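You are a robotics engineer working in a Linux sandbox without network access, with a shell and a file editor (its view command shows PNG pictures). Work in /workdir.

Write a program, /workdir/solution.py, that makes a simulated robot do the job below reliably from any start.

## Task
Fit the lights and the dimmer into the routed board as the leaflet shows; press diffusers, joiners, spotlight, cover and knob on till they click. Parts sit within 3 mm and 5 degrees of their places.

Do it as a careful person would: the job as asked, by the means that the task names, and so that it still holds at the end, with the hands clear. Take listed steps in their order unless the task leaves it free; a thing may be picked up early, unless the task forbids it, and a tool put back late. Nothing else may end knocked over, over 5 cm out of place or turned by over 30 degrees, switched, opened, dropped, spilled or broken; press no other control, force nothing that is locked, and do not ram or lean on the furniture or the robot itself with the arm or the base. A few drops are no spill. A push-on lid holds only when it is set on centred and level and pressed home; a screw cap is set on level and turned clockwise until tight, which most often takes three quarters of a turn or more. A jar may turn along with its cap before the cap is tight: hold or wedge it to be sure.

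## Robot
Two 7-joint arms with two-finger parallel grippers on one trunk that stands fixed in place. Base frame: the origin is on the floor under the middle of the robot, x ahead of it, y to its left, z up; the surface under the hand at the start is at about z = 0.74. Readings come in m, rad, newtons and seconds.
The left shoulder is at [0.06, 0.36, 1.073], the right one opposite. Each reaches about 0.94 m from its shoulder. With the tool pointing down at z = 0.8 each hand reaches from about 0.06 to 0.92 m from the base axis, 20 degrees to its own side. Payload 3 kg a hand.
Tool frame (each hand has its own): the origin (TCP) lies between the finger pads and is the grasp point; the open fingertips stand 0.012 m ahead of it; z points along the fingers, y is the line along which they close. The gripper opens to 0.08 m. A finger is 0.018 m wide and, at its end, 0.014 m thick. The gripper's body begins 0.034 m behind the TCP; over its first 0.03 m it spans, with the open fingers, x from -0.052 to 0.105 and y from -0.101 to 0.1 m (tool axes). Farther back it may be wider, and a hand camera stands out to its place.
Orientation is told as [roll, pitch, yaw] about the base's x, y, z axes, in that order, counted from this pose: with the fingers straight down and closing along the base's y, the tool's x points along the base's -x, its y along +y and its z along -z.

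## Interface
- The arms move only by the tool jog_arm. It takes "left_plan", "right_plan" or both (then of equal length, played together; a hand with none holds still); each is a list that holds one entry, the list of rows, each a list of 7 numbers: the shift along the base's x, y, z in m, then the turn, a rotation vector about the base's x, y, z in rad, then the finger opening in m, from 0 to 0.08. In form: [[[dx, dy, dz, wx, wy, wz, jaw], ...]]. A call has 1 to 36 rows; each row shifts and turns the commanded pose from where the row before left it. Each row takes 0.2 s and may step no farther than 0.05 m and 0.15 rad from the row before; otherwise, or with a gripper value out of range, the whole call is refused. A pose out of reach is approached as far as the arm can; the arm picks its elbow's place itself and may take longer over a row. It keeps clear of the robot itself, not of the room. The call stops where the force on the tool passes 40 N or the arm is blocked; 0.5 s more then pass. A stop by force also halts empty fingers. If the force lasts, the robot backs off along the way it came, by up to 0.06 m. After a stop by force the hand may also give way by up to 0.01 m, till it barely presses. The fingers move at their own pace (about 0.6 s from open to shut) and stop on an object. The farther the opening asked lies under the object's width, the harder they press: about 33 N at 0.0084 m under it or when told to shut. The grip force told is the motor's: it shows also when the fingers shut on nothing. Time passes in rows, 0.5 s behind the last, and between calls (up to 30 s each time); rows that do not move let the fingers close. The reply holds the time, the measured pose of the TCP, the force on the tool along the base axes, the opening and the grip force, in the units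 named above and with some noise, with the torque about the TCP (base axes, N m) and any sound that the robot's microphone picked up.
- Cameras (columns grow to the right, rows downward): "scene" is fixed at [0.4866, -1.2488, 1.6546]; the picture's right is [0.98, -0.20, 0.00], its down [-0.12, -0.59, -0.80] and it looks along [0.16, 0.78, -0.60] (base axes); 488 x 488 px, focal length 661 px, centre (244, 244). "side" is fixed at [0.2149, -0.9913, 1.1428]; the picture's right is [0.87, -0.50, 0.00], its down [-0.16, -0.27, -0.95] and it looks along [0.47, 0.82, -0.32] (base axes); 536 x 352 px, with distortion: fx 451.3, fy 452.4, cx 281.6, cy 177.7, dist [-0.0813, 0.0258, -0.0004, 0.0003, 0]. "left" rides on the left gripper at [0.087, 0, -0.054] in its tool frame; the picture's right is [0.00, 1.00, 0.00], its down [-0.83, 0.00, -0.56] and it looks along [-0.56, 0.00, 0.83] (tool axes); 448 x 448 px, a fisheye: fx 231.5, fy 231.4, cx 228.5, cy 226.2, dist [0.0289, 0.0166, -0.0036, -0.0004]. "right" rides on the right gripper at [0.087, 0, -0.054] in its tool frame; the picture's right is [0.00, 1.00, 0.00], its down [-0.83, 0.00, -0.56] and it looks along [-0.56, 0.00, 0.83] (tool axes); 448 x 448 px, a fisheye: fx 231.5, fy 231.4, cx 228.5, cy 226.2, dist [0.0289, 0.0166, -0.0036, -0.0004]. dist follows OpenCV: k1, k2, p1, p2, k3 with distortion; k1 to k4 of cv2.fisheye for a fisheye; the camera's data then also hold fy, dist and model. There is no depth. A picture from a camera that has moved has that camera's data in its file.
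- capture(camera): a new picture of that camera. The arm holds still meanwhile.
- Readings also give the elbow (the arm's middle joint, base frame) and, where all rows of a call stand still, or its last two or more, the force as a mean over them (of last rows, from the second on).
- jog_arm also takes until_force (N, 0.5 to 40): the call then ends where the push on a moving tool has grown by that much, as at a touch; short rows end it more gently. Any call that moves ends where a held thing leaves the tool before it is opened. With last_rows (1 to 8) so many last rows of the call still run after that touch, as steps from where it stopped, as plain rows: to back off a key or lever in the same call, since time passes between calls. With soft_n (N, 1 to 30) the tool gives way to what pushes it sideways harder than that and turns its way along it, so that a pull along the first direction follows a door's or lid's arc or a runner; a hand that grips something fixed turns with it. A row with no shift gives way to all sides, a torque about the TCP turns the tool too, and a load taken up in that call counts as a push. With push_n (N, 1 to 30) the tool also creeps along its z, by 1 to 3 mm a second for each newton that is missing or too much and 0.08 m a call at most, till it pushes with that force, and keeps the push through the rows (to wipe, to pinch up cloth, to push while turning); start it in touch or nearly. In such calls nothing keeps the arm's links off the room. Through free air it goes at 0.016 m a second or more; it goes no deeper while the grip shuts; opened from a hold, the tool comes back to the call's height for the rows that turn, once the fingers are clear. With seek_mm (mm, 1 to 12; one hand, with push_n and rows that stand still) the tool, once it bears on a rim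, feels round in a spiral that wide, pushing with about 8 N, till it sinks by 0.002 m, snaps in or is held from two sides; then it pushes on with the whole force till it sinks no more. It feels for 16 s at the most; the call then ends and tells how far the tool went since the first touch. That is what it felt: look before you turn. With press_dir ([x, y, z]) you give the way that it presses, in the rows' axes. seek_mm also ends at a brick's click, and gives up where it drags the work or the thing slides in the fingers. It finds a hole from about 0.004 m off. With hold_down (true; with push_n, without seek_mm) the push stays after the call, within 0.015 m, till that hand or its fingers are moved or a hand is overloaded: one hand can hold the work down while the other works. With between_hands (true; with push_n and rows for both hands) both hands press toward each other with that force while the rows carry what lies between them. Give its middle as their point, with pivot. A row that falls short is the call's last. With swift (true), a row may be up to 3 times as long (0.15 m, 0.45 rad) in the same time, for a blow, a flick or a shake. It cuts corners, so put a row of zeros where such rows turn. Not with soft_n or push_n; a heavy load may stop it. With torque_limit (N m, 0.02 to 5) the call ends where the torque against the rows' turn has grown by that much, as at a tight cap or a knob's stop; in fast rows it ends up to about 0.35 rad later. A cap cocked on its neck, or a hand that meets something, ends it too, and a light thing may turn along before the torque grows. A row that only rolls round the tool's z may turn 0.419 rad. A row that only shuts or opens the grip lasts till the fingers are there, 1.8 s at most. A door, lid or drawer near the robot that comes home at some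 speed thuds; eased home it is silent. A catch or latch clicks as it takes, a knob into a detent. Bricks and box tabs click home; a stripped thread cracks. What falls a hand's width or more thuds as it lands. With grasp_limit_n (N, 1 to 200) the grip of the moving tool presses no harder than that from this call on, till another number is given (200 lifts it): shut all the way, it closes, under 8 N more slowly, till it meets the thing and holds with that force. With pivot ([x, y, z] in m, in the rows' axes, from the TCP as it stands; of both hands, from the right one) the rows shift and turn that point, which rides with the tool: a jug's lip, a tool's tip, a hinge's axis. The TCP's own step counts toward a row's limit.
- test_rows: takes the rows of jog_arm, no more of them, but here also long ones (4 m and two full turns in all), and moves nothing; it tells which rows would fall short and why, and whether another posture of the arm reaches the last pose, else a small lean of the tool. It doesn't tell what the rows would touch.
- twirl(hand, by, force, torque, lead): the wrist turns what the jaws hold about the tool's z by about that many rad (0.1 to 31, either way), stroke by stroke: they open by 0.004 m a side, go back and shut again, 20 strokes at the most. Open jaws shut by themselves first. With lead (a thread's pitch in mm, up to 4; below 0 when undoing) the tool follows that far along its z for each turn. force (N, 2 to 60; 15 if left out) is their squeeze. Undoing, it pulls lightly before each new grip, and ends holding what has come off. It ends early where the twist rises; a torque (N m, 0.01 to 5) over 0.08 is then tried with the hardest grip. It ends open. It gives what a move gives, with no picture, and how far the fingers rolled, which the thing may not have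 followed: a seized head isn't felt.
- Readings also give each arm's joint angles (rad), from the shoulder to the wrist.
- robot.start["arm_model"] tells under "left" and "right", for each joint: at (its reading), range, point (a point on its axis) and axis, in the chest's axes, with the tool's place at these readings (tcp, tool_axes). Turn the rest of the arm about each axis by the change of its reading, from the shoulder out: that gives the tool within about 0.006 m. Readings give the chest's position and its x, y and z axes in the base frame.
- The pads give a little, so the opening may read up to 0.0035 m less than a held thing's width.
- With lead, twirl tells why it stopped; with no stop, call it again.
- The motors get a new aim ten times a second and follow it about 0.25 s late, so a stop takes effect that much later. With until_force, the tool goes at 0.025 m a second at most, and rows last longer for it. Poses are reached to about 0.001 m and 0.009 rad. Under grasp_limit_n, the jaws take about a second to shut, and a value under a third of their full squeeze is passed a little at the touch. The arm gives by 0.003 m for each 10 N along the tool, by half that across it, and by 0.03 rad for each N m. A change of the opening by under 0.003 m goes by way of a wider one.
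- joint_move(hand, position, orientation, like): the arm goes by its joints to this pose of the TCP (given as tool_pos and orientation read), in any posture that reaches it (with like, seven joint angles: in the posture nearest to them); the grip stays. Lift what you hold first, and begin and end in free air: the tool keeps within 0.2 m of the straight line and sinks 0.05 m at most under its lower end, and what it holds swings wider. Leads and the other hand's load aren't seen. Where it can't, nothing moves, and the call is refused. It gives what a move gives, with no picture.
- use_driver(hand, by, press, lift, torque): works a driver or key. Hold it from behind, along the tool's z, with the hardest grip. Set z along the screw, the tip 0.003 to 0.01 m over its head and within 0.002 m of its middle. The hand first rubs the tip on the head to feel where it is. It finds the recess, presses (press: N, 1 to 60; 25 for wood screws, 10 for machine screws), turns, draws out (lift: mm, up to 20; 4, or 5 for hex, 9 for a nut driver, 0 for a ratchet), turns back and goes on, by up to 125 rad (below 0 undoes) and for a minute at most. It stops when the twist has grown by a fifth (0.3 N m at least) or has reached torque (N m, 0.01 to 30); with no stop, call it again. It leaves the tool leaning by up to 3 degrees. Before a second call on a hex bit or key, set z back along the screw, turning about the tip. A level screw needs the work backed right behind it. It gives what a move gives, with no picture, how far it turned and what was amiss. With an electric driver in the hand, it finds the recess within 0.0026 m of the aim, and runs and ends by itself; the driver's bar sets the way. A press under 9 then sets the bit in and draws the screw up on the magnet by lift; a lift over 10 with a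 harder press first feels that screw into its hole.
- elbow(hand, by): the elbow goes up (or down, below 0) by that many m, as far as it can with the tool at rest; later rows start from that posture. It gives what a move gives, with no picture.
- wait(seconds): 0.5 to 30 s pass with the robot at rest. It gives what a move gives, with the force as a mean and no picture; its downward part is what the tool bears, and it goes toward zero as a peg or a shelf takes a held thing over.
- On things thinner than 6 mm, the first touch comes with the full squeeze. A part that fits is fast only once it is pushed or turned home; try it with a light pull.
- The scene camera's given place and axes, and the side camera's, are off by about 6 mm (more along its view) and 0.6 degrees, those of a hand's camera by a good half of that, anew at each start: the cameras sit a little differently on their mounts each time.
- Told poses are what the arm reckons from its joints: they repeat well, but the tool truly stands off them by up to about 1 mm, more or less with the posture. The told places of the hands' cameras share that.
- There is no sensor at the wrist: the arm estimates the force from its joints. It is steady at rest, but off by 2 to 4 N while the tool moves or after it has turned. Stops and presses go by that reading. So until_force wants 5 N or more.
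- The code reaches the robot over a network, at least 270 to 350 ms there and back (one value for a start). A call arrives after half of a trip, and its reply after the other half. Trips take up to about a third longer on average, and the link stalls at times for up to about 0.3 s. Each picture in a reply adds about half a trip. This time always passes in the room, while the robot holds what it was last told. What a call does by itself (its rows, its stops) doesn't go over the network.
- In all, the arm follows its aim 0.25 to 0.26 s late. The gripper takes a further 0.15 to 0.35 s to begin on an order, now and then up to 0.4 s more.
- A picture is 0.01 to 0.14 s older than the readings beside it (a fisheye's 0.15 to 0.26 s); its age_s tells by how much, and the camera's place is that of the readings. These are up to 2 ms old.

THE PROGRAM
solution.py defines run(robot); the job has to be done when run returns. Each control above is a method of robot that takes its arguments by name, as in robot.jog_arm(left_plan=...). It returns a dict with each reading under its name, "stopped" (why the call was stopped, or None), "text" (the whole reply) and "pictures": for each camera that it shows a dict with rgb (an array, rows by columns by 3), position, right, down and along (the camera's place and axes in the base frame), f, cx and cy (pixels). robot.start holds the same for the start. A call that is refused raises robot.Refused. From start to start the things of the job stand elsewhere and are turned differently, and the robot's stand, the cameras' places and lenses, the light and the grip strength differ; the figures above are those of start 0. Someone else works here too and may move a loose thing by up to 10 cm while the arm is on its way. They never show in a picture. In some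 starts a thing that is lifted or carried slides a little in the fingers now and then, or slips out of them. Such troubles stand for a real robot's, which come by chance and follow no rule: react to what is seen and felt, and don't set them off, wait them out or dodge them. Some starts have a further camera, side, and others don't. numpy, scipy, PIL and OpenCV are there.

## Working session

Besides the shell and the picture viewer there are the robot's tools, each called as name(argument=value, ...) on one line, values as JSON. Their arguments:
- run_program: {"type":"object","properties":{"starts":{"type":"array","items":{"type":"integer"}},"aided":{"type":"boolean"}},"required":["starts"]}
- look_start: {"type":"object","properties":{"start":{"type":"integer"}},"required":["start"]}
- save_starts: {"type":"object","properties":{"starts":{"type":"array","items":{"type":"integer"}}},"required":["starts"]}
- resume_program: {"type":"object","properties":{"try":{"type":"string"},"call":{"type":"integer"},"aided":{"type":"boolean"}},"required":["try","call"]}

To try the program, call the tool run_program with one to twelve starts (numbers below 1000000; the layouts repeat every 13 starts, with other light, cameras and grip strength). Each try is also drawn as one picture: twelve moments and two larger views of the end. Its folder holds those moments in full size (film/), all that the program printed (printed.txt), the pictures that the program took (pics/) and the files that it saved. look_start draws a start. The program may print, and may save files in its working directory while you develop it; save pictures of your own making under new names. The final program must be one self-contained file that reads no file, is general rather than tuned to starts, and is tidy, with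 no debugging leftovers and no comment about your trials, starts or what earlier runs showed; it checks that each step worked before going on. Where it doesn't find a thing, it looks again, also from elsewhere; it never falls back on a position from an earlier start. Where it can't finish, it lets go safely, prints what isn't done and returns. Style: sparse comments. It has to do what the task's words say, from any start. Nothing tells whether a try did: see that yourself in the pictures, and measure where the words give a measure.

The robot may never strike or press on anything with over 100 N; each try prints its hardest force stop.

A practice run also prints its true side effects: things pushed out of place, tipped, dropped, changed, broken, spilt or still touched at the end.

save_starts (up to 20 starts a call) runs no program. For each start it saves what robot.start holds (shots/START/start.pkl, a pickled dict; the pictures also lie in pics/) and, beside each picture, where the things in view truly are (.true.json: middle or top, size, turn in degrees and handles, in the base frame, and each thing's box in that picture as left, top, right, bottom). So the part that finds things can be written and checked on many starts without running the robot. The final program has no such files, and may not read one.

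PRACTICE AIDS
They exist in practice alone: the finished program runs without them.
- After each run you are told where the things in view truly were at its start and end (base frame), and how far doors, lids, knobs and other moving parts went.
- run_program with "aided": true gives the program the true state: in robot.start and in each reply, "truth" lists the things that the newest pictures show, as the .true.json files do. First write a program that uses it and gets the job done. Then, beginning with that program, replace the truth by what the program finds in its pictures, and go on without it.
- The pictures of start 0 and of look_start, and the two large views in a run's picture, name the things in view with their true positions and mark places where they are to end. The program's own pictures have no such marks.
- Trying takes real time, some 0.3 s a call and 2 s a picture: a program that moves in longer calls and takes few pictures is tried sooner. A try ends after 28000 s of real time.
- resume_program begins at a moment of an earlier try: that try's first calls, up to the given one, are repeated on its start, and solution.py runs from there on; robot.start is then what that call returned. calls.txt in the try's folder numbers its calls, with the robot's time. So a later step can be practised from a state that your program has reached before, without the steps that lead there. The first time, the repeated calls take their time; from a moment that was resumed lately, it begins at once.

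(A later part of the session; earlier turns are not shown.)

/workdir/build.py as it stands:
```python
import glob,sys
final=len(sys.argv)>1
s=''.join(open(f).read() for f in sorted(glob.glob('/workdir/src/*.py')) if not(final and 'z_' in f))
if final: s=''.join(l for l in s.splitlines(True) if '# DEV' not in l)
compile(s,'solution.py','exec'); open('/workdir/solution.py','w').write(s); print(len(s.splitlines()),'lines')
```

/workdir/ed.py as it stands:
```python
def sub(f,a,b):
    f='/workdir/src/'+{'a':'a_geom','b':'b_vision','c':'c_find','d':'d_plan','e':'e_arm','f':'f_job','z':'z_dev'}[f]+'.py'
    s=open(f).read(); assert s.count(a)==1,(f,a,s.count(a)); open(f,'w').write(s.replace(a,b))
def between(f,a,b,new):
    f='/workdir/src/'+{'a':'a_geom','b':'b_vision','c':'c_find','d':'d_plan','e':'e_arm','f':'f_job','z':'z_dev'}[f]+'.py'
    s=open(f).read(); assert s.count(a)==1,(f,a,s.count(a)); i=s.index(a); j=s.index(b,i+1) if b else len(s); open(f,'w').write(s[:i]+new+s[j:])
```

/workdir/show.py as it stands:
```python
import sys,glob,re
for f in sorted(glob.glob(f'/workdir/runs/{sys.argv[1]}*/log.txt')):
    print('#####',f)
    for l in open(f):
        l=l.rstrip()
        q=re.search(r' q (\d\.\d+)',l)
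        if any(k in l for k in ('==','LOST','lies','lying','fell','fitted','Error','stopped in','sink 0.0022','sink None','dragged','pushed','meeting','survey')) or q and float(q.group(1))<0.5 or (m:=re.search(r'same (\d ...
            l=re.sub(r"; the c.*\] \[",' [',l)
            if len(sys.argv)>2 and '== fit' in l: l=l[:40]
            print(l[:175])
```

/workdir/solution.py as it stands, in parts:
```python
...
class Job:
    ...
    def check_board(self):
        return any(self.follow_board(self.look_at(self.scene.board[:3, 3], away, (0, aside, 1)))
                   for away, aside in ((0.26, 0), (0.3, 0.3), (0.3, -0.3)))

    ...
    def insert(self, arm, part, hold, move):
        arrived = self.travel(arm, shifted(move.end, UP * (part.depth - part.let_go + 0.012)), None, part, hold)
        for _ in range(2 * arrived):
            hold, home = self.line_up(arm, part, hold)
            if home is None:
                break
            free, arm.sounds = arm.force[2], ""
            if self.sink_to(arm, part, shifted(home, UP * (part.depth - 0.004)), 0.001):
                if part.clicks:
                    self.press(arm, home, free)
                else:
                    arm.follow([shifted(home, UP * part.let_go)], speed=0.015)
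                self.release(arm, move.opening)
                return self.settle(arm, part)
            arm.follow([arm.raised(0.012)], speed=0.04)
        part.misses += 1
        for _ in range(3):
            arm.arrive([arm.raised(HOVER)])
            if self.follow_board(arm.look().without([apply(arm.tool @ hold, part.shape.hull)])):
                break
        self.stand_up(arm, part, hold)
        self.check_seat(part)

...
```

run_program(starts=[70,71,72,73,80,75], aided=true)

```text
start 70: the program ran to its end; ended at 683 s after 306 calls; force stops 0; side effects: none; picture: runs/034_start70/film.png
truly, at the start (base frame, m): routed board middle [0.776, -0.038, 0.752], turned -90.0 degrees; long light bar middle [0.878, 0.338, 0.748], turned 160.0 degrees; medium light bar middle [0.823, 0.165, 0.748], turned 5.0 degrees; short light bar middle [0.716, 0.373, 0.748], turned 65.0 degrees; dimmer module middle [0.764, -0.286, 0.759], turned -176.0 degrees; long diffuser middle [0.769, 0.206, 0.748], turned 2.0 degrees; medium diffuser middle [0.904, 0.221, 0.748], turned 91.0 degrees; short diffuser middle [0.651, 0.264, 0.748], turned 17.0 degrees; round joiner middle [0.626, -0.19, 0.751], turned -91.0 degrees; round joiner middle [0.6, -0.082, 0.751], turned -166.0 degrees; round joiner middle [0.678, -0.45, 0.751], turned 146.0 degrees; round spotlight middle [0.86, -0.265, 0.751], turned -137.0 degrees; dimmer cover middle [0.684, -0.348, 0.747], turned -5.0 degrees; dimmer knob middle [0.854, -0.455, 0.749], turned -126.0 degrees
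truly, at the end (base frame, m): routed board middle [0.773, -0.038, 0.752], turned -90.0 degrees; long light bar middle [0.842, -0.038, 0.762], turned 90.0 degrees; medium light bar middle [0.771, -0.164, 0.762], turned -1.0 degrees; short light bar middle [0.791, 0.086, 0.762], turned 0.0 degrees; dimmer module middle [0.717, 0.087, 0.773], turned 180.0 degrees; long diffuser middle [0.842, -0.038, 0.773], turned -90.0 degrees; medium diffuser middle [0.771, -0.164, 0.773], turned -1.0 degrees; short diffuser middle [0.791, 0.086, 0.773], turned 0.0 degrees; round joiner middle [0.843, 0.086, 0.765], turned -62.0 degrees; round joiner middle [0.702, -0.163, 0.765], turned -167.0 degrees; round joiner middle [0.842, -0.164, 0.765], turned 176.0 degrees; round spotlight middle [0.743, -0.038, 0.765], turned -122.0 degrees; dimmer cover middle [0.717, 0.087, 0.772], turned 0.0 degrees; dimmer knob middle [0.717, 0.087, 0.789], turned -80.0 degrees; black plug middle [0.658, -0.645, 0.747], turned 90.0 degrees; yellow plug middle [0.704, -0.655, 0.747], turned 90.0 degrees
all parts fitted

start 71: the program ran to its end; ended at 1038 s after 438 calls; force stops 0; side effects: none; picture: runs/034_start71/film.png
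truly, at the start (base frame, m): routed board middle [0.76, -0.05, 0.752], turned -90.0 degrees; long light bar middle [0.933, 0.252, 0.748], turned -90.0 degrees; medium light bar middle [0.672, 0.329, 0.748], turned 7.0 degrees; short light bar middle [0.732, 0.173, 0.748], turned -148.0 degrees; dimmer module middle [0.596, 0.038, 0.759], turned 103.0 degrees; long diffuser middle [0.735, 0.225, 0.748], turned 1.0 degrees; medium diffuser middle [0.788, 0.345, 0.748], turned 139.0 degrees; short diffuser middle [0.861, 0.176, 0.748], turned 16.0 degrees; round joiner middle [0.738, -0.518, 0.751], turned -34.0 degrees; round joiner middle [0.933, -0.388, 0.751], turned 23.0 degrees; round joiner middle [0.722, -0.286, 0.751], turned -55.0 degrees; round spotlight middle [0.65, -0.467, 0.751], turned -85.0 degrees; dimmer cover middle [0.759, -0.419, 0.747], turned -167.0 degrees; dimmer knob middle [0.779, -0.353, 0.749], turned -17.0 degrees
truly, at the end (base frame, m): routed board middle [0.755, -0.051, 0.752], turned -90.0 degrees; long light bar middle [0.825, -0.052, 0.762], turned -90.0 degrees; medium light bar middle [0.754, -0.176, 0.762], turned 0.0 degrees; short light bar middle [0.774, 0.074, 0.762], turned 180.0 degrees; dimmer module middle [0.7, 0.074, 0.773], turned 90.0 degrees; long diffuser middle [0.825, -0.052, 0.773], turned -90.0 degrees; medium diffuser middle [0.754, -0.176, 0.773], turned 0.0 degrees; short diffuser middle [0.774, 0.074, 0.773], turned -1.0 degrees; round joiner middle [0.825, -0.176, 0.765], turned -5.0 degrees; round joiner middle [0.685, -0.175, 0.765], turned 36.0 degrees; round joiner middle [0.826, 0.074, 0.765], turned -10.0 degrees; round spotlight middle [0.725, -0.051, 0.765], turned -41.0 degrees; dimmer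 cover middle [0.7, 0.074, 0.772], turned 179.0 degrees; dimmer knob middle [0.7, 0.074, 0.789], turned 28.0 degrees; black plug middle [0.658, -0.645, 0.747], turned 90.0 degrees; yellow plug middle [0.704, -0.655, 0.747], turned 90.0 degrees
  96.4 LOST dimmer module at [0.617, -0.189, 0.806] real
  96.4    lies [([0.614, -0.08, 0.759], 0)]
 821.6 LOST dimmer cover at [0.736, -0.355, 0.8] real
 821.6    lies [([0.759, -0.418, 0.747], 0)]
 878.5 LOST dimmer cover at [0.711, -0.29, 0.801] real
 878.5    lies [([0.74, -0.367, 0.747], 0)]
all parts fitted

start 72: the program ran to its end; ended at 638 s after 282 calls; force stops 0; side effects: none; picture: runs/034_start72/film.png
truly, at the start (base frame, m): routed board middle [0.778, -0.037, 0.752], turned -88.0 degrees; long light bar middle [0.721, 0.19, 0.748], turned -4.0 degrees; medium light bar middle [0.911, 0.297, 0.748], turned 34.0 degrees; short light bar middle [0.637, 0.309, 0.748], turned 107.0 degrees; dimmer module middle [0.77, -0.405, 0.759], turned 135.0 degrees; long diffuser middle [0.62, 0.014, 0.748], turned 90.0 degrees; medium diffuser middle [0.791, 0.259, 0.748], turned -173.0 degrees; short diffuser middle [0.781, 0.336, 0.748], turned 11.0 degrees; round joiner middle [0.659, -0.439, 0.751], turned -180.0 degrees; round joiner middle [0.62, -0.149, 0.751], turned -7.0 degrees; round joiner middle [0.615, -0.317, 0.751], turned -98.0 degrees; round spotlight middle [0.844, -0.31, 0.751], turned -136.0 degrees; dimmer cover middle [0.719, -0.326, 0.747], turned 104.0 degrees; dimmer knob middle [0.85, -0.432, 0.749], turned -94.0 degrees
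truly, at the end (base frame, m): routed board middle [0.774, -0.036, 0.752], turned -88.0 degrees; long light bar middle [0.844, -0.034, 0.762], turned -88.0 degrees; medium light bar middle [0.779, -0.161, 0.762], turned 2.0 degrees; short light bar middle [0.786, 0.089, 0.762], turned -178.0 degrees; dimmer module middle [0.713, 0.086, 0.773], turned -178.0 degrees; long diffuser middle [0.844, -0.034, 0.773], turned 92.0 degrees; medium diffuser middle [0.779, -0.161, 0.773], turned -178.0 degrees; short diffuser middle [0.786, 0.089, 0.773], turned 3.0 degrees; round joiner middle [0.839, 0.092, 0.765], turned -132.0 degrees; round joiner middle [0.709, -0.164, 0.765], turned -6.0 degrees; round joiner middle [0.849, -0.158, 0.765], turned -80.0 degrees; round spotlight middle [0.744, -0.037, 0.765], turned -104.0 degrees; dimmer cover middle [0.713, 0.086, 0.772], turned -178.0 degrees; dimmer knob middle [0.713, 0.086, 0.789], turned -46.0 degrees; black plug middle [0.658, -0.645, 0.747], turned 90.0 degrees; yellow plug middle [0.704, -0.655, 0.747], turned 90.0 degrees
 606.0    [right] stopped in row 10 (right hand): the force on the tool changed by as much as was asked; the ["stopped in row 10 (right hand): the force on the tool changed by as much as was asked; the commanded pose now lies on the row's line, as far along as the tool g"] [0.589, -0.043, 0.76] F [-0.8  0.5 -1.1]
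all parts fitted

start 73: the program ran to its end; ended at 664 s after 288 calls; force stops 0; side effects: none; picture: runs/034_start73/film.png
truly, at the start (base frame, m): routed board middle [0.756, -0.052, 0.752], turned 86.0 degrees; long light bar middle [0.788, 0.158, 0.748], turned 2.0 degrees; medium light bar middle [0.928, 0.304, 0.748], turned 93.0 degrees; short light bar middle [0.67, 0.402, 0.748], turned -166.0 degrees; dimmer module middle [0.765, -0.273, 0.759], turned 99.0 degrees; long diffuser middle [0.76, 0.217, 0.748], turned 6.0 degrees; medium diffuser middle [0.731, 0.337, 0.748], turned -175.0 degrees; short diffuser middle [0.63, 0.344, 0.748], turned 173.0 degrees; round joiner middle [0.67, -0.421, 0.751], turned -88.0 degrees; round joiner middle [0.912, -0.464, 0.751], turned 1.0 degrees; round joiner middle [0.738, -0.421, 0.751], turned 150.0 degrees; round spotlight middle [0.812, -0.344, 0.751], turned 3.0 degrees; dimmer cover middle [0.812, -0.422, 0.747], turned -91.0 degrees; dimmer knob middle [0.594, -0.3, 0.749], turned -129.0 degrees
truly, at the end (base frame, m): routed board middle [0.753, -0.055, 0.752], turned 86.0 degrees; long light bar middle [0.684, -0.05, 0.762], turned 86.0 degrees; medium light bar middle [0.761, 0.07, 0.762], turned -4.0 degrees; short light bar middle [0.727, -0.178, 0.762], turned 176.0 degrees; dimmer module middle [0.801, -0.183, 0.773], turned 86.0 degrees; long diffuser middle [0.684, -0.05, 0.773], turned -94.0 degrees; medium diffuser middle [0.761, 0.07, 0.773], turned 176.0 degrees; short diffuser middle [0.727, -0.178, 0.773], turned 176.0 degrees; round joiner middle [0.675, -0.175, 0.765], turned -62.0 degrees; round joiner middle [0.831, 0.066, 0.765], turned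 42.0 degrees; round joiner middle [0.692, 0.075, 0.765], turned -170.0 degrees; round spotlight middle [0.783, -0.057, 0.765], turned 30.0 degrees; dimmer cover middle [0.801, -0.183, 0.772], turned -94.0 degrees; dimmer knob middle [0.801, -0.183, 0.789], turned -118.0 degrees; black plug middle [0.658, -0.645, 0.747], turned 90.0 degrees; yellow plug middle [0.704, -0.655, 0.747], turned 90.0 degrees
all parts fitted

start 80: the program ran to its end; ended at 574 s after 260 calls; force stops 0; side effects: none; picture: runs/034_start80/film.png
truly, at the start (base frame, m): routed board middle [0.74, -0.045, 0.752], turned 2.0 degrees; long light bar middle [0.769, 0.179, 0.748], turned 0.0 degrees; medium light bar middle [0.808, 0.285, 0.748], turned 0.0 degrees; short light bar middle [0.796, 0.124, 0.748], turned -10.0 degrees; dimmer module middle [0.665, -0.364, 0.759], turned -87.0 degrees; long diffuser middle [0.786, 0.238, 0.748], turned 1.0 degrees; medium diffuser middle [0.659, 0.304, 0.748], turned -177.0 degrees; short diffuser middle [0.605, 0.207, 0.748], turned 63.0 degrees; round joiner middle [0.935, -0.356, 0.751], turned 8.0 degrees; round joiner middle [0.66, -0.203, 0.751], turned -142.0 degrees; round joiner middle [0.828, -0.454, 0.751], turned -175.0 degrees; round spotlight middle [0.736, -0.21, 0.751], turned 100.0 degrees; dimmer cover middle [0.826, -0.308, 0.747], turned 76.0 degrees; dimmer knob middle [0.896, -0.233, 0.749], turned -21.0 degrees
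truly, at the end (base frame, m): routed board middle [0.736, -0.045, 0.752], turned 2.0 degrees; long light bar middle [0.734, 0.026, 0.762], turned 2.0 degrees; medium light bar middle [0.861, -0.041, 0.762], turned -88.0 degrees; short light bar middle [0.611, -0.03, 0.762], turned 92.0 degrees; dimmer module middle [0.613, -0.104, 0.773], turned -89.0 degrees; long diffuser middle [0.734, 0.026, 0.773], turned 2.0 degrees; medium diffuser middle [0.861, -0.041, 0.773], turned -88.0 degrees; short diffuser middle [0.611, -0.03, 0.773], turned 92.0 degrees; round joiner middle [0.863, -0.111, 0.765], turned -50.0 degrees; round joiner middle [0.609, 0.021, 0.765], turned -125.0 degrees; round joiner middle [0.859, 0.029, 0.765], turned -128.0 degrees; round spotlight middle [0.737, -0.075, 0.765], turned 116.0 degrees; dimmer cover middle [0.613, -0.104, 0.772], turned 91.0 degrees; dimmer knob middle [0.613, -0.104, 0.789], turned -50.0 degrees; black plug middle [0.658, -0.645, 0.747], turned 90.0 degrees; yellow plug middle [0.704, -0.655, 0.747], turned 90.0 degrees
all parts fitted

start 75: the program ran to its end; ended at 906 s after 377 calls; force stops 0; side effects: none; picture: runs/034_start75/film.png
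truly, at the start (base frame, m): routed board middle [0.759, 0.063, 0.752], turned -89.0 degrees; long light bar middle [0.593, 0.211, 0.748], turned 76.0 degrees; medium light bar middle [0.877, 0.403, 0.748], turned -92.0 degrees; short light bar middle [0.778, 0.29, 0.748], turned -156.0 degrees; dimmer module middle [0.661, -0.193, 0.759], turned 75.0 degrees; long diffuser middle [0.689, 0.359, 0.748], turned -1.0 degrees; medium diffuser middle [0.628, 0.45, 0.748], turned 47.0 degrees; short diffuser middle [0.758, 0.421, 0.748], turned -103.0 degrees; round joiner middle [0.831, -0.195, 0.751], turned -131.0 degrees; round joiner middle [0.604, -0.018, 0.751], turned -170.0 degrees; round joiner middle [0.598, -0.28, 0.751], turned -26.0 degrees; round spotlight middle [0.929, -0.241, 0.751], turned 147.0 degrees; dimmer cover middle [0.602, -0.122, 0.747], turned 92.0 degrees; dimmer knob middle [0.715, -0.347, 0.749], turned 66.0 degrees
truly, at the end (base frame, m): routed board middle [0.755, 0.064, 0.752], turned -88.0 degrees; long light bar middle [0.825, 0.066, 0.762], turned 92.0 degrees; medium light bar middle [0.759, -0.061, 0.762], turned -178.0 degrees; short light bar middle [0.768, 0.19, 0.762], turned -178.0 degrees; dimmer module middle [0.694, 0.188, 0.773], turned 92.0 degrees; long diffuser middle [0.825, 0.066, 0.773], turned 92.0 degrees; medium diffuser middle [0.759, -0.061, 0.773], turned 2.0 degrees; short diffuser middle [0.768, 0.19, 0.773], turned -177.0 degrees; round joiner middle [0.829, -0.058, 0.765], turned -130.0 degrees; round joiner middle [0.82, 0.192, 0.765], turned -123.0 degrees; round joiner middle [0.689, -0.063, 0.765], turned -9.0 degrees; round spotlight middle [0.725, 0.063, 0.765], turned 152.0 degrees; dimmer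 cover middle [0.694, 0.188, 0.772], turned 92.0 degrees; dimmer knob middle [0.694, 0.188, 0.789], turned 113.0 degrees; black plug middle [0.658, -0.545, 0.747], turned 90.0 degrees; yellow plug middle [0.704, -0.555, 0.747], turned 90.0 degrees
 478.6 LOST spotlight at [0.877, -0.173, 0.809] real
 478.6    lies [([0.926, -0.266, 0.751], 0)]
 872.7    [right] stopped in row 3 (right hand): the force on the tool changed by as much as was asked; the  ["stopped in row 3 (right hand): the force on the tool changed by as much as was asked; the commanded pose now lies on the row's line, as far along as the tool go"] [0.617, 0.061, 0.76] F [-0.1  0.1 -1.2]
all parts fitted
```

```bash
cd /workdir && python show.py 034_start71 s | cut -c1-170; grep -n "" runs/034_start71/log.txt | awk '$2>805 && $2<925' | cut -c1-230 | head -50
```

```text
##### /workdir/runs/034_start71/log.txt
  64.2 survey []
  64.2 == set down dimmer module R c4.4 lean 20 (0.596 0.038 h-168)>(0.626 -0.291 h150) strain 0.00 0.00
  96.4    [right] stopped in row 15 (right hand): the held thing left the tool [0.617, -0.189, 0.806] F [-0.9  0.9  0.4]
  96.4 LOST dimmer module at [0.617, -0.189, 0.806] real
  96.4    lies [([0.614, -0.08, 0.759], 0)]
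 129.2   v18 lying dimmer module sup 0.70 ev 180 at [0.613, -0.08, 0.75] levels [0.74] truth d [-0.6  0.5  0. ] tilt 0/0
 129.2 == set down dimmer module R c4.3 lean 20 (0.613 -0.080 h177)>(0.642 -0.284 h150) strain 0.00 0.00
 139.7   v23 confirm dimmer module q 0.15 seen 1.00 at [0.615, -0.0805, 0.7401] yaw 89.3 truth d [17.  77.5  0.1] tilt 0/0
 174.1   v26 lying dimmer module sup 0.71 ev 188 at [0.598, -0.157, 0.75] levels [0.74] truth d [-0.5  0.5 -0.1] tilt 0/0
 174.1 == set down dimmer module R c4.2 lean 20 (0.598 -0.157 h-93)>(0.642 -0.284 h-120) strain 0.00 0.00
 201.1 == pull board R c0.0 lean 10 (0.678 -0.050 h-90)>(0.548 -0.050 h-90) strain 0.00 0.00
 221.7 == set down short diffuser L c4.6 lean 30 (0.860 0.176 h16)>(0.842 0.107 h-0) strain 0.04 0.00
 240.4   v39 confirm short light bar q 0.14 seen 0.06 at [0.7339, 0.1736, 0.7399] yaw 31.3 truth d [ 1.9  0.6 -0.1] tilt 0/0
 252.8 == drag long light bar L c8.0 lean 40 (0.936 0.251 h-7)>(0.853 0.358 h-7) strain 0.97 0.67
 257.9   v43 confirm long diffuser q 0.00 seen 0.00 at [0.7348, 0.2254, 0.7401] yaw 0.5 truth d [-0.2  0.4  0.2] tilt 0/0
 257.9   v43 confirm medium diffuser q 0.00 seen 0.00 at [0.7874, 0.3453, 0.7404] yaw 139.5 truth d [-0.6  0.3  0.5] tilt 0/0
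 271.8     dragged off [-0.4 -1.1 -6.6  0.  -0.3  0.1] Fz 4.4 [ 1.4 -1.   4.7] gap 0.0000
 315.3   v46 lying long light bar sup 0.72 ev 220 at [0.854, 0.351, 0.748] levels [0.74] truth d [-0.2  0.3 -0.3] tilt 0/0
 315.3 == drag long light bar L c6.2 lean 20 (0.863 0.351 h-1)>(0.859 0.366 h-1) strain 0.00 0.00
 336.3     dragged off [ 1.8 -1.3 -2.6 -0.2 -0.5  0.1] Fz 6.0 [ 0.8 -3.5  8.2] gap 0.0000
 379.8   v53 lying long light bar sup 0.74 ev 234 at [0.851, 0.365, 0.748] levels [0.74] truth d [-0.2  0.5 -0.3] tilt 0/0
 379.8 == fit long light bar L c3.4 lean
 416.6 == fit medium light bar L c2.2 le
 450.9 == fit short light bar L c2.1 lea
 467.7   v67 hand same 0.27 [ 0.6  0.  -0.3 -0.   0.1  0. ] slid 0.65 [ 0.  -0.  -6.2  0.   2.1 -0.2] truth d [1.4 0.9 6. ] tilt 1/0
 487.7 == fit long diffuser L c2.5 lean 
 512.4 == fit medium diffuser L c2.4 lea
 540.0 == fit short diffuser L c2.2 lean
 564.2 == fit joiner R c3.1 lean 10 (0.7
 599.3 == fit joiner R c2.9 lean 20 (0.7
 629.0 == drag joiner R c6.7 lean 40 (0.926 -0.433 h-17)>(0.840 -0.407 h-17) strain 0.64 0.66
 634.6   v85 confirm joiner q 0.33 seen 0.39 at [0.9382, -0.3918, 0.74] yaw -0.0 truth d [ 5.2 -3.8 -0. ] tilt 0/0
 646.6     dragged off [ 2.1 -0.8 -1.4  0.8 -0.3 -0. ] Fz 7.7 [ 2.4 -1.9  8.2] gap 0.0777
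 690.3   v88 lying joiner sup 0.69 ev 95 at [0.848, -0.361, 0.751] levels [0.74] truth d [-0.4  0.6 -0.2] tilt 0/0
 690.3 == fit joiner R c2.1 lean 10 (0.8
 718.6 == fit spotlight R c2.0 lean 20 (
 750.4     sink 0.0022 off [-0.3  0.4  1.   0.   0.3 -0.1] Fz 1.9 [ 0.9 -0.4  0.2] gap 0.0526
 755.0     sink None off [-0.6  0.   1.  -0.  -0.1 -0.1] Fz 1.1 [ 1.9 -1.1 -0.6] gap 0.0526
 768.5 == fit dimmer module R c2.0 lean 
 803.5 == fit dimmer cover R c2.1 lean 2
 821.6    [right] stopped in row 8 (right hand): the held thing left the tool [0.736, -0.355, 0.8] F [-0.6  1.9 -1.8]
 821.6 LOST dimmer cover at [0.736, -0.355, 0.8] real
 821.6    lies [([0.759, -0.418, 0.747], 0)]
 862.1   v108 lying dimmer cover sup 0.76 ev 166 at [0.758, -0.417, 0.747] levels [0.74] truth d [-0.6  1.   0.1] tilt 0/0
 862.1 == fit dimmer cover R c2.1 lean 2
 878.5    [right] stopped in row 10 (right hand): the held thing left the tool [0.711, -0.29, 0.801] F [-1.1  2.8  0.9]
 878.5 LOST dimmer cover at [0.711, -0.29, 0.801] real
 878.5    lies [([0.74, -0.367, 0.747], 0)]
 919.3   v117 lying dimmer cover sup 0.31 ev -19 at [0.742, -0.181, 0.79] levels [0.74, 0.764, 0.776] truth d [  2.5 186.   42.8] tilt 0/114
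 947.1   v121 lying dimmer cover sup 0.75 ev 162 at [0.74, -0.367, 0.747] levels [0.74, 0.758] truth d [-0.5  0.1  0.1] tilt 0/0
 947.1 == fit dimmer cover R c2.2 lean 2
 977.0 == fit dimmer knob R c2.0 lean 20
 994.9   v130 hand same 0.86 [ 0.1 -0.   0.1  0.  -0.2  0. ] slid 0.92 [ 0.6 -0.1  0.5  0.  -0.9  0. ] truth d [ 0.1 -0.1 -0.2] tilt 0/0
1023.0     pushed off [ 2.1 -0.9 -0.8  0.4 -0.1 -0.1] Fz 2.5 [-8.   0.5  2.5] gap 0.0800
all parts fitted
231: 813.7   v103 confirm dimmer cover q 0.66 seen 1.00 at [0.7591, -0.4187, 0.7402] yaw 13.3 truth d [0.1 0.3 0.7] tilt 0/0
232: 818.8   v104 gripped dimmer cover q 0.63 seen 0.78 at [0.7597, -0.4182, 0.7402] yaw 13.3 truth d [-0.3  0.8 -0.3] tilt 0/0
233: 821.6    [right] stopped in row 8 (right hand): the held thing left the tool; the commanded pose is now the ['stopped in row 8 (right hand): the held thing left the tool; the commanded pose is now the measured one'] [0.736, -
234: 821.6 LOST dimmer cover at [0.736, -0.355, 0.8] real
235: 821.6    lies [([0.759, -0.418, 0.747], 0)]
236: 828.8   v106 board board q 0.96 seen 0.28 at [0.6294, -0.0504, 0.7398] yaw -90.1 truth d [-0.6 -0.4 -0.2] tilt 0/0
237: 833.6      blob dimmer cover [0.736, -0.355] sup 0.32 ev -2 False
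238: 833.6      blob dimmer cover [0.754, -0.414] sup 0.84 ev 46 True
239: 833.6      blob dimmer cover [0.766, -0.316] sup 0.35 ev 0 True
240: 833.6      blob dimmer cover [0.82, -0.528] sup 0.60 ev 30 False
241: 833.6      blob dimmer cover [0.68, -0.244] sup 0.44 ev 12 True
242: 833.6      blob dimmer cover [0.822, -0.484] sup 0.71 ev 33 True
243: 862.1   v108 lying dimmer cover sup 0.76 ev 166 at [0.758, -0.417, 0.747] levels [0.74] truth d [-0.6  1.   0.1] tilt 0/0
244: 862.1 == fit dimmer cover R c2.1 lean 20 (0.758 -0.417 h103)>(0.574 0.074 h180) strain 0.00 0.00
245: 870.5   v112 confirm dimmer cover q 0.69 seen 1.00 at [0.7584, -0.4176, 0.7398] yaw 102.9 truth d [-0.6  0.4  0.3] tilt 0/0
246: 875.1   v113 gripped dimmer cover q 0.66 seen 0.78 at [0.7582, -0.4179, 0.7402] yaw 102.8 truth d [ 0.2  0.1 -0.3] tilt 0/0
247: 878.5    [right] stopped in row 10 (right hand): the held thing left the tool; the commanded pose is now th ['stopped in row 10 (right hand): the held thing left the tool; the commanded pose is now the measured one'] [0.711, 
248: 878.5 LOST dimmer cover at [0.711, -0.29, 0.801] real
249: 878.5    lies [([0.74, -0.367, 0.747], 0)]
250: 885.1   v115 board board q 0.95 seen 0.29 at [0.6295, -0.05, 0.7399] yaw -90.2 truth d [-0.5  0.  -0.1] tilt 0/0
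251: 889.2      blob dimmer cover [0.711, -0.29] sup 0.20 ev -13 False
252: 889.2      blob dimmer cover [0.736, -0.362] sup 0.76 ev 43 True
253: 889.2      blob dimmer cover [0.744, -0.248] sup 0.28 ev -6 False
254: 889.2      blob dimmer cover [0.648, -0.236] sup 0.67 ev 31 False
255: 889.2      blob dimmer cover [0.658, -0.184] sup 0.67 ev 29 False
256: 889.2      blob dimmer cover [0.76, -0.18] sup 0.70 ev 49 True
257: 919.3   v117 lying dimmer cover sup 0.31 ev -19 at [0.742, -0.181, 0.79] levels [0.74, 0.764, 0.776] truth d [  2.5 186.   42.8] tilt 0/114
```

```bash
cd /workdir && grep -h "LOST.*real" runs/0[12]*/log.txt runs/03*/log.txt | awk '{ $1=""; sub(/ at .*/,""); print}' | sort | uniq -c; grep -c "LOST.*real" runs/02[0-2]*/log.txt runs/03[2-4]*/log.txt | tr '\n' ' '
```

```text
      3  LOST dimmer cover
      2  LOST dimmer knob
      4  LOST dimmer module
      2  LOST joiner
      2  LOST long diffuser
      2  LOST long light bar
      1  LOST medium diffuser
      1  LOST medium light bar
      3  LOST short diffuser
      2  LOST short light bar
      2  LOST spotlight
runs/020_start39/log.txt:0 runs/020_start41/log.txt:0 runs/020_start42/log.txt:0 runs/020_start44/log.txt:0 runs/020_start46/log.txt:0 runs/020_start47/log.txt:0 runs/021_start48/log.txt:2 runs/021_start49/log.txt:2 runs/021_start50/log.txt:0 runs/021_start51/log.txt:0 runs/021_start52/log.txt:0 runs/021_start53/log.txt:1 runs/021_start54/log.txt:3 runs/021_start55/log.txt:2 runs/022_start56/log.txt:0 runs/022_start57/log.txt:0 runs/022_start58/log.txt:0 runs/022_start59/log.txt:0 runs/032_start60/log.txt:2 runs/032_start64/log.txt:0 runs/032_start65/log.txt:0 runs/032_start66/log.txt:0 runs/033_start60/log.txt:0 runs/033_start67/log.txt:1 runs/033_start68/log.txt:1 runs/033_start69/log.txt:0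 runs/034_start70/log.txt:0 runs/034_start71/log.txt:3 runs/034_start72/log.txt:0 runs/034_start73/log.txt:0 runs/034_start75/log.txt:1 runs/034_start80/log.txt:0 
```

```bash
cd /workdir && tail -12 runs/034_start72/log.txt | cut -c1-140; tail -12 runs/034_start72/calls.txt | cut -c1-260; tail -9 runs/034_start75/log.txt | cut -c1-140; grep -h "pushed off" runs/0[23]*/log.txt | cut -c1-120 | tail -40
```

```text
 577.9     over off [ 0.4  0.2 14.  -0.1  0.1 -0. ] Fz 0.0 [ 0.1  1.2 -0.7] gap 0.0265
 579.8     sink 0.0012 off [ 0.4  0.4  2.   0.   0.1 -0. ] Fz 4.0 [-1.7 -0.6  3.3] gap 0.0265
 584.5     sink 0.0022 off [ 0.2 -0.3 -0.4  0.   0.1 -0. ] Fz -0.8 [ 0.1  0.  -1.5] gap 0.0265
 586.4    [right]  ['heard: snap'] [0.588, 0.084, 0.797] F [-0.3 -2.6  5.1]
 586.4     press off [-0.3  0.  -0.1  0.  -0.1  0. ] Fz 5.8 [-0.3 -2.6  5.1] gap 0.0265
 593.2   v68 board board q 0.94 seen 0.28 at [0.6486, -0.0394, 0.7404] yaw -88.0 truth d [ 0.6 -0.4  0.4] tilt 0/0
 606.0    [right] stopped in row 10 (right hand): the force on the tool changed by as much as was asked; the ["stopped in row 10 (right hand
 606.0     pushed off [68.4 -1.8  0.3  0.2  0.1 -0.2] Fz -1.1 [-0.8  0.5 -1.1] gap 0.0796
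 612.1   v69 board board q 0.96 seen 0.28 at [0.7112, -0.0379, 0.7402] yaw -87.9 truth d [ 0.2 -0.9  0.2] tilt 0/0
 622.8     pushed off [ 1.4 -0.5  0.5  0.1 -0.1  0. ] Fz 2.8 [-8.7 -0.3  2.8] gap 0.0796
 629.4   v70 board board q 0.96 seen 0.28 at [0.7745, -0.0368, 0.7403] yaw -87.7 truth d [ 0.5 -0.8  0.3] tilt 0/0
all parts fitted
271 608.4 s jog_arm
272 612.1 s jog_arm
273 612.5 s capture
274 616.4 s jog_arm
275 618.9 s jog_arm
276 622.8 s jog_arm
277 623.9 s jog_arm
278 625.4 s jog_arm
279 629.4 s jog_arm
280 629.8 s capture
281 632.2 s jog_arm
282 638.2 s jog_arm
 854.8    [right]  ['heard: snap'] [0.674, 0.189, 0.798] F [ 0.5 -0.3  3.4]
 854.8     press off [ 0.1  0.1  0.1 -0.1 -0.5 -0. ] Fz 4.0 [ 0.5 -0.3  3.4] gap 0.0270
 861.7   v107 board board q 0.95 seen 0.30 at [0.7348, 0.0652, 0.7401] yaw -88.3 truth d [-0.2  0.2  0.1] tilt 0/0
 872.7    [right] stopped in row 3 (right hand): the force on the tool changed by as much as was asked; the  ["stopped in row 3 (right hand)
 872.7     pushed off [21.  -2.2 -0.4  0.   0.  -0.1] Fz -1.2 [-0.1  0.1 -1.2] gap 0.0801
 879.0   v108 board board q 0.96 seen 0.28 at [0.7395, 0.0658, 0.7401] yaw -88.3 truth d [ 0.5 -0.2  0.1] tilt 0/0
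 887.9     pushed off [ 2.  -0.6  0.3  0.1 -0.2  0.3] Fz 3.1 [-5.2  1.5  3.1] gap 0.0801
 896.1   v109 board board q 0.96 seen 0.28 at [0.7546, 0.0642, 0.7402] yaw -88.0 truth d [-0.4  0.2  0.2] tilt 0/0
all parts fitted
 784.8     pushed off [ 1.9 -1.6  0.6  0.2 -0.  -0.1] Fz 1.1 [-6.5  2.8  1.1] gap 0.0798
 556.0     pushed off [ 1.6 -0.5  0.4  0.   0.   0.2] Fz 0.6 [-6.8 -1.4  0.6] gap 0.0798
 718.9     pushed off [ 0.1 -0.8 -0.2  0.1 -0.  -0.1] Fz 0.3 [-7.3  0.9  0.3] gap 0.0799
 694.2     pushed off [ 2.1  0.   0.7  0.2 -0.1  0.2] Fz 3.4 [-5.5 -1.7  3.4] gap 0.0799
 703.0     pushed off [ 1.1  0.4  0.   0.2 -0.1  0.2] Fz 3.2 [-6.6 -1.3  3.2] gap 0.0796
 697.4     pushed off [ 1.6 -1.2  0.5  0.1 -0.1  0.1] Fz 1.1 [-8.1  0.1  1.1] gap 0.0800
 859.6     pushed off [ 2.3 -0.6 -0.3 -0.2 -0.1  0.4] Fz 7.7 [-8.8  0.   7.7] gap 0.0800
 807.5     pushed off [ 1.6 -1.1  0.2  0.2 -0.1  0.1] Fz 6.3 [-9.   0.4  6.3] gap 0.0799
 575.6     pushed off [ 1.3  0.3 -0.6  0.3 -0.  -0. ] Fz 2.8 [-7.2  1.5  2.8] gap 0.0799
 599.5     pushed off [ 1.2  0.3 -0.1  0.2  0.   0.2] Fz 2.1 [-3.3  1.5  2.1] gap 0.0796
 561.2     pushed off [ 1.2 -0.5 -0.1  0.1 -0.2 -0.2] Fz 2.1 [-5.6 -1.2  2.1] gap 0.0798
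 716.8     pushed off [ 0.5 -0.7 -0.9  0.3  0.   0.1] Fz 0.4 [-4.6 -0.2  0.4] gap 0.0796
 773.0     pushed off [ 1.4  0.1 -0.2  0.3 -0.2  0.3] Fz 2.6 [-7.9  0.1  2.6] gap 0.0798
1360.2     pushed off [-0.6 -0.9  0.2 -0.3  0.1  0.3] Fz 1.2 [-4.5  0.7  1.2] gap 0.0799
1323.3     pushed off [ 2.3 -0.3 -0.2  0.3 -0.1  0.3] Fz 0.3 [-5.7  0.   0.3] gap 0.0801
2168.6     pushed off [ 1.1 -0.4  0.3  0.2 -0.1 -0.2] Fz -0.5 [-6.9  1.2 -0.5] gap 0.0801
 935.0     pushed off [ 3.1 -1.   0.3  0.   0.  -0. ] Fz 2.8 [-7.1 -0.7  2.8] gap 0.0798
 778.1     pushed off [ 1.4 -1.  -0.5  0.3 -0.  -0.3] Fz 0.8 [-5.4  1.   0.8] gap 0.0796
 786.4     pushed off [ 1.3 -0.1  0.  -0.2 -0.2  0.1] Fz 2.2 [-4.9  2.1  2.2] gap 0.0802
 889.5     pushed off [ 0.8 -0.7  0.6 -0.1 -0.1 -0.2] Fz 2.0 [-3.4  1.4  2. ] gap 0.0801
 948.2     pushed off [ 1.1  0.7  0.6  0.1 -0.2  0.5] Fz 3.4 [-8.2  0.2  3.4] gap 0.0799
 965.8     pushed off [ 0.3 -1.5  0.7  0.2 -0.1  0.1] Fz -0.2 [-6.6 -0.1 -0.2] gap 0.0800
 961.3     pushed off [ 1.7  0.2 -0.7 -0.1  0.  -0.1] Fz -0.4 [-2.8 -0.5 -0.4] gap 0.0796
 667.8     pushed off [ 1.  -0.7  0.7 -0.2 -0.   0. ] Fz 1.5 [-5.5 -0.4  1.5] gap 0.0798
1023.0     pushed off [ 2.1 -0.9 -0.8  0.4 -0.1 -0.1] Fz 2.5 [-8.   0.5  2.5] gap 0.0800
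 606.0     pushed off [68.4 -1.8  0.3  0.2  0.1 -0.2] Fz -1.1 [-0.8  0.5 -1.1] gap 0.0796
 622.8     pushed off [ 1.4 -0.5  0.5  0.1 -0.1  0. ] Fz 2.8 [-8.7 -0.3  2.8] gap 0.0796
 648.7     pushed off [ 0.7 -0.3  0.8  0.   0.  -0.2] Fz 0.8 [-4.4  1.   0.8] gap 0.0800
 872.7     pushed off [21.  -2.2 -0.4  0.   0.  -0.1] Fz -1.2 [-0.1  0.1 -1.2] gap 0.0801
 887.9     pushed off [ 2.  -0.6  0.3  0.1 -0.2  0.3] Fz 3.1 [-5.2  1.5  3.1] gap 0.0801
 559.0     pushed off [ 1.9 -0.8 -0.5  0.4 -0.  -0.1] Fz 2.0 [-5.5 -4.5  2. ] gap 0.0798
```

```bash
cd /workdir && python - <<'E'
from ed import *
sub('f','''        for _ in range(3):
            if home is None or not self.check_board():''','''        for _ in range(6):
            if home is None or not self.check_board():''')
E
python build.py final && grep -n '#' solution.py | cut -c1-140; grep -n "print\|open(\|import" solution.py | grep -v "arm.open\|other.open\|self.open" ; sed -n '/def as_gripped/,/def release/p' solution.py; cp solution.py /tmp/final_035.py; cp -r src /tmp/src_h
```

```text
2140 lines
22:# ---------------------------------------------------------------- frames
102:# ---------------------------------------------------------------- shapes (given in mm)
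250:# ---------------------------------------------------------------- pictures
337:# ---------------------------------------------------------------- fitting a shape to its edges
457:# ---------------------------------------------------------------- finding things on the table
831:# ---------------------------------------------------------------- the arm and hand among the things
1155:# ---------------------------------------------------------------- the state of the table, and what to do next
1430:# ---------------------------------------------------------------- driving an arm
1534:# ---------------------------------------------------------------- the job
1536:# x, distance to the arm's side of the board, z, heading (left arm) and lean
1551:    # moving about
1577:    # looking
1767:    # picking up and putting down
1873:    # fitting
2027:    # the board
2084:    # the whole job
2:import contextlib
3:import copy
4:import itertools
5:from dataclasses import dataclass
7:import cv2
8:import numpy as np
9:from numpy.linalg import inv, norm
10:from scipy.ndimage import maximum_filter1d
11:from scipy.optimize import least_squares
12:from scipy.signal import argrelmin
13:from scipy.spatial.transform import Rotation
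96:    """Gap between the footprints of two convex bodies; below 0 where they overlap."""
314:    def open(self):
473:    def footprint(self, points, margin=0.0):
516:        on_board = grid.footprint(apply(board, BOARD.hull))
517:        pockets = np.any([grid.footprint(apply(board, pocket_outline(*p)), 0.003) for p in POCKETS], 0)
553:    """Matched filter: the footprint counts for, a band round it against."""
572:    holes = np.any([grid.footprint(apply(pose, pocket_outline(*p))) for p in POCKETS], 0)
573:    wood = grid.footprint(apply(pose, BOARD.hull))
574:    band = grid.footprint(apply(pose, BOARD.hull), 0.015) & ~wood
591:        best[grid.footprint(taken)] = -1
611:    paper = np.clip(maps["white"] + maps["wood"], 0, 1) * ~grid.footprint(apply(board, BOARD.hull), 0.004)
815:    known = (maps["bare"] > 0.5) | grid.footprint(apply(board, BOARD.hull), 0.01)
828:            maps["open"][grid.footprint(part.hull, 0.004)] = 0
1503:    def open(self, gap):
1674:        ground = scene.terrain(lost).height[MAP.footprint(apply(place, part.shape.hull), 0.005)]
1714:            tried[OVERVIEW.footprint(apply(place, part.shape.hull))] = True
2131:        print("not fitted: " + ", ".join(undone) if undone else "all parts fitted")
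2139:        print("stopped:", repr(error))
    def as_gripped(self, arm, part, hold, doubt):
        """Measures a fresh hold, starting from the pose into which the pads have pushed the part."""
        view, hold = arm.look(), between_pads(part.shape, hold)
        spread = (doubt, 0.8, 0.4 * doubt, 0.4 * doubt, 0.6 * doubt ** 2, 0.5)
        fit = fit_shape(part.shape, view.tool @ hold, [view.without(self.scene.bodies([part]))], spread,
                        flat(0, 0, 0, heading_of(view.tool)), search=(6 * doubt, 4))
        return inv(view.tool) @ fit.pose if fit.support > 0.4 else hold

    def in_hand(self, part, hold, view):
        """The part's pose in the tool frame, if it is seen; between flat pads it can only slide and pitch."""
        axes, pose = flat(0, 0, 0, heading_of(view.tool)), view.tool @ hold
        same = fit_shape(part.shape, pose, [view], (0.6, 0.15, 0.4, 0.1, 0.5, 0.15), axes, (3,))
        slid = fit_shape(part.shape, pose, [view], (4, 0.3, 4, 0.1, 6, 0.2), axes, (20, 8, 4))
        fit = slid if slid.support - same.support + 0.15 * (slid.ends - same.ends) > 0.05 else same
        return inv(view.tool) @ fit.pose if fit.support > 0.42 else None

    def release(self, arm, gap):
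```

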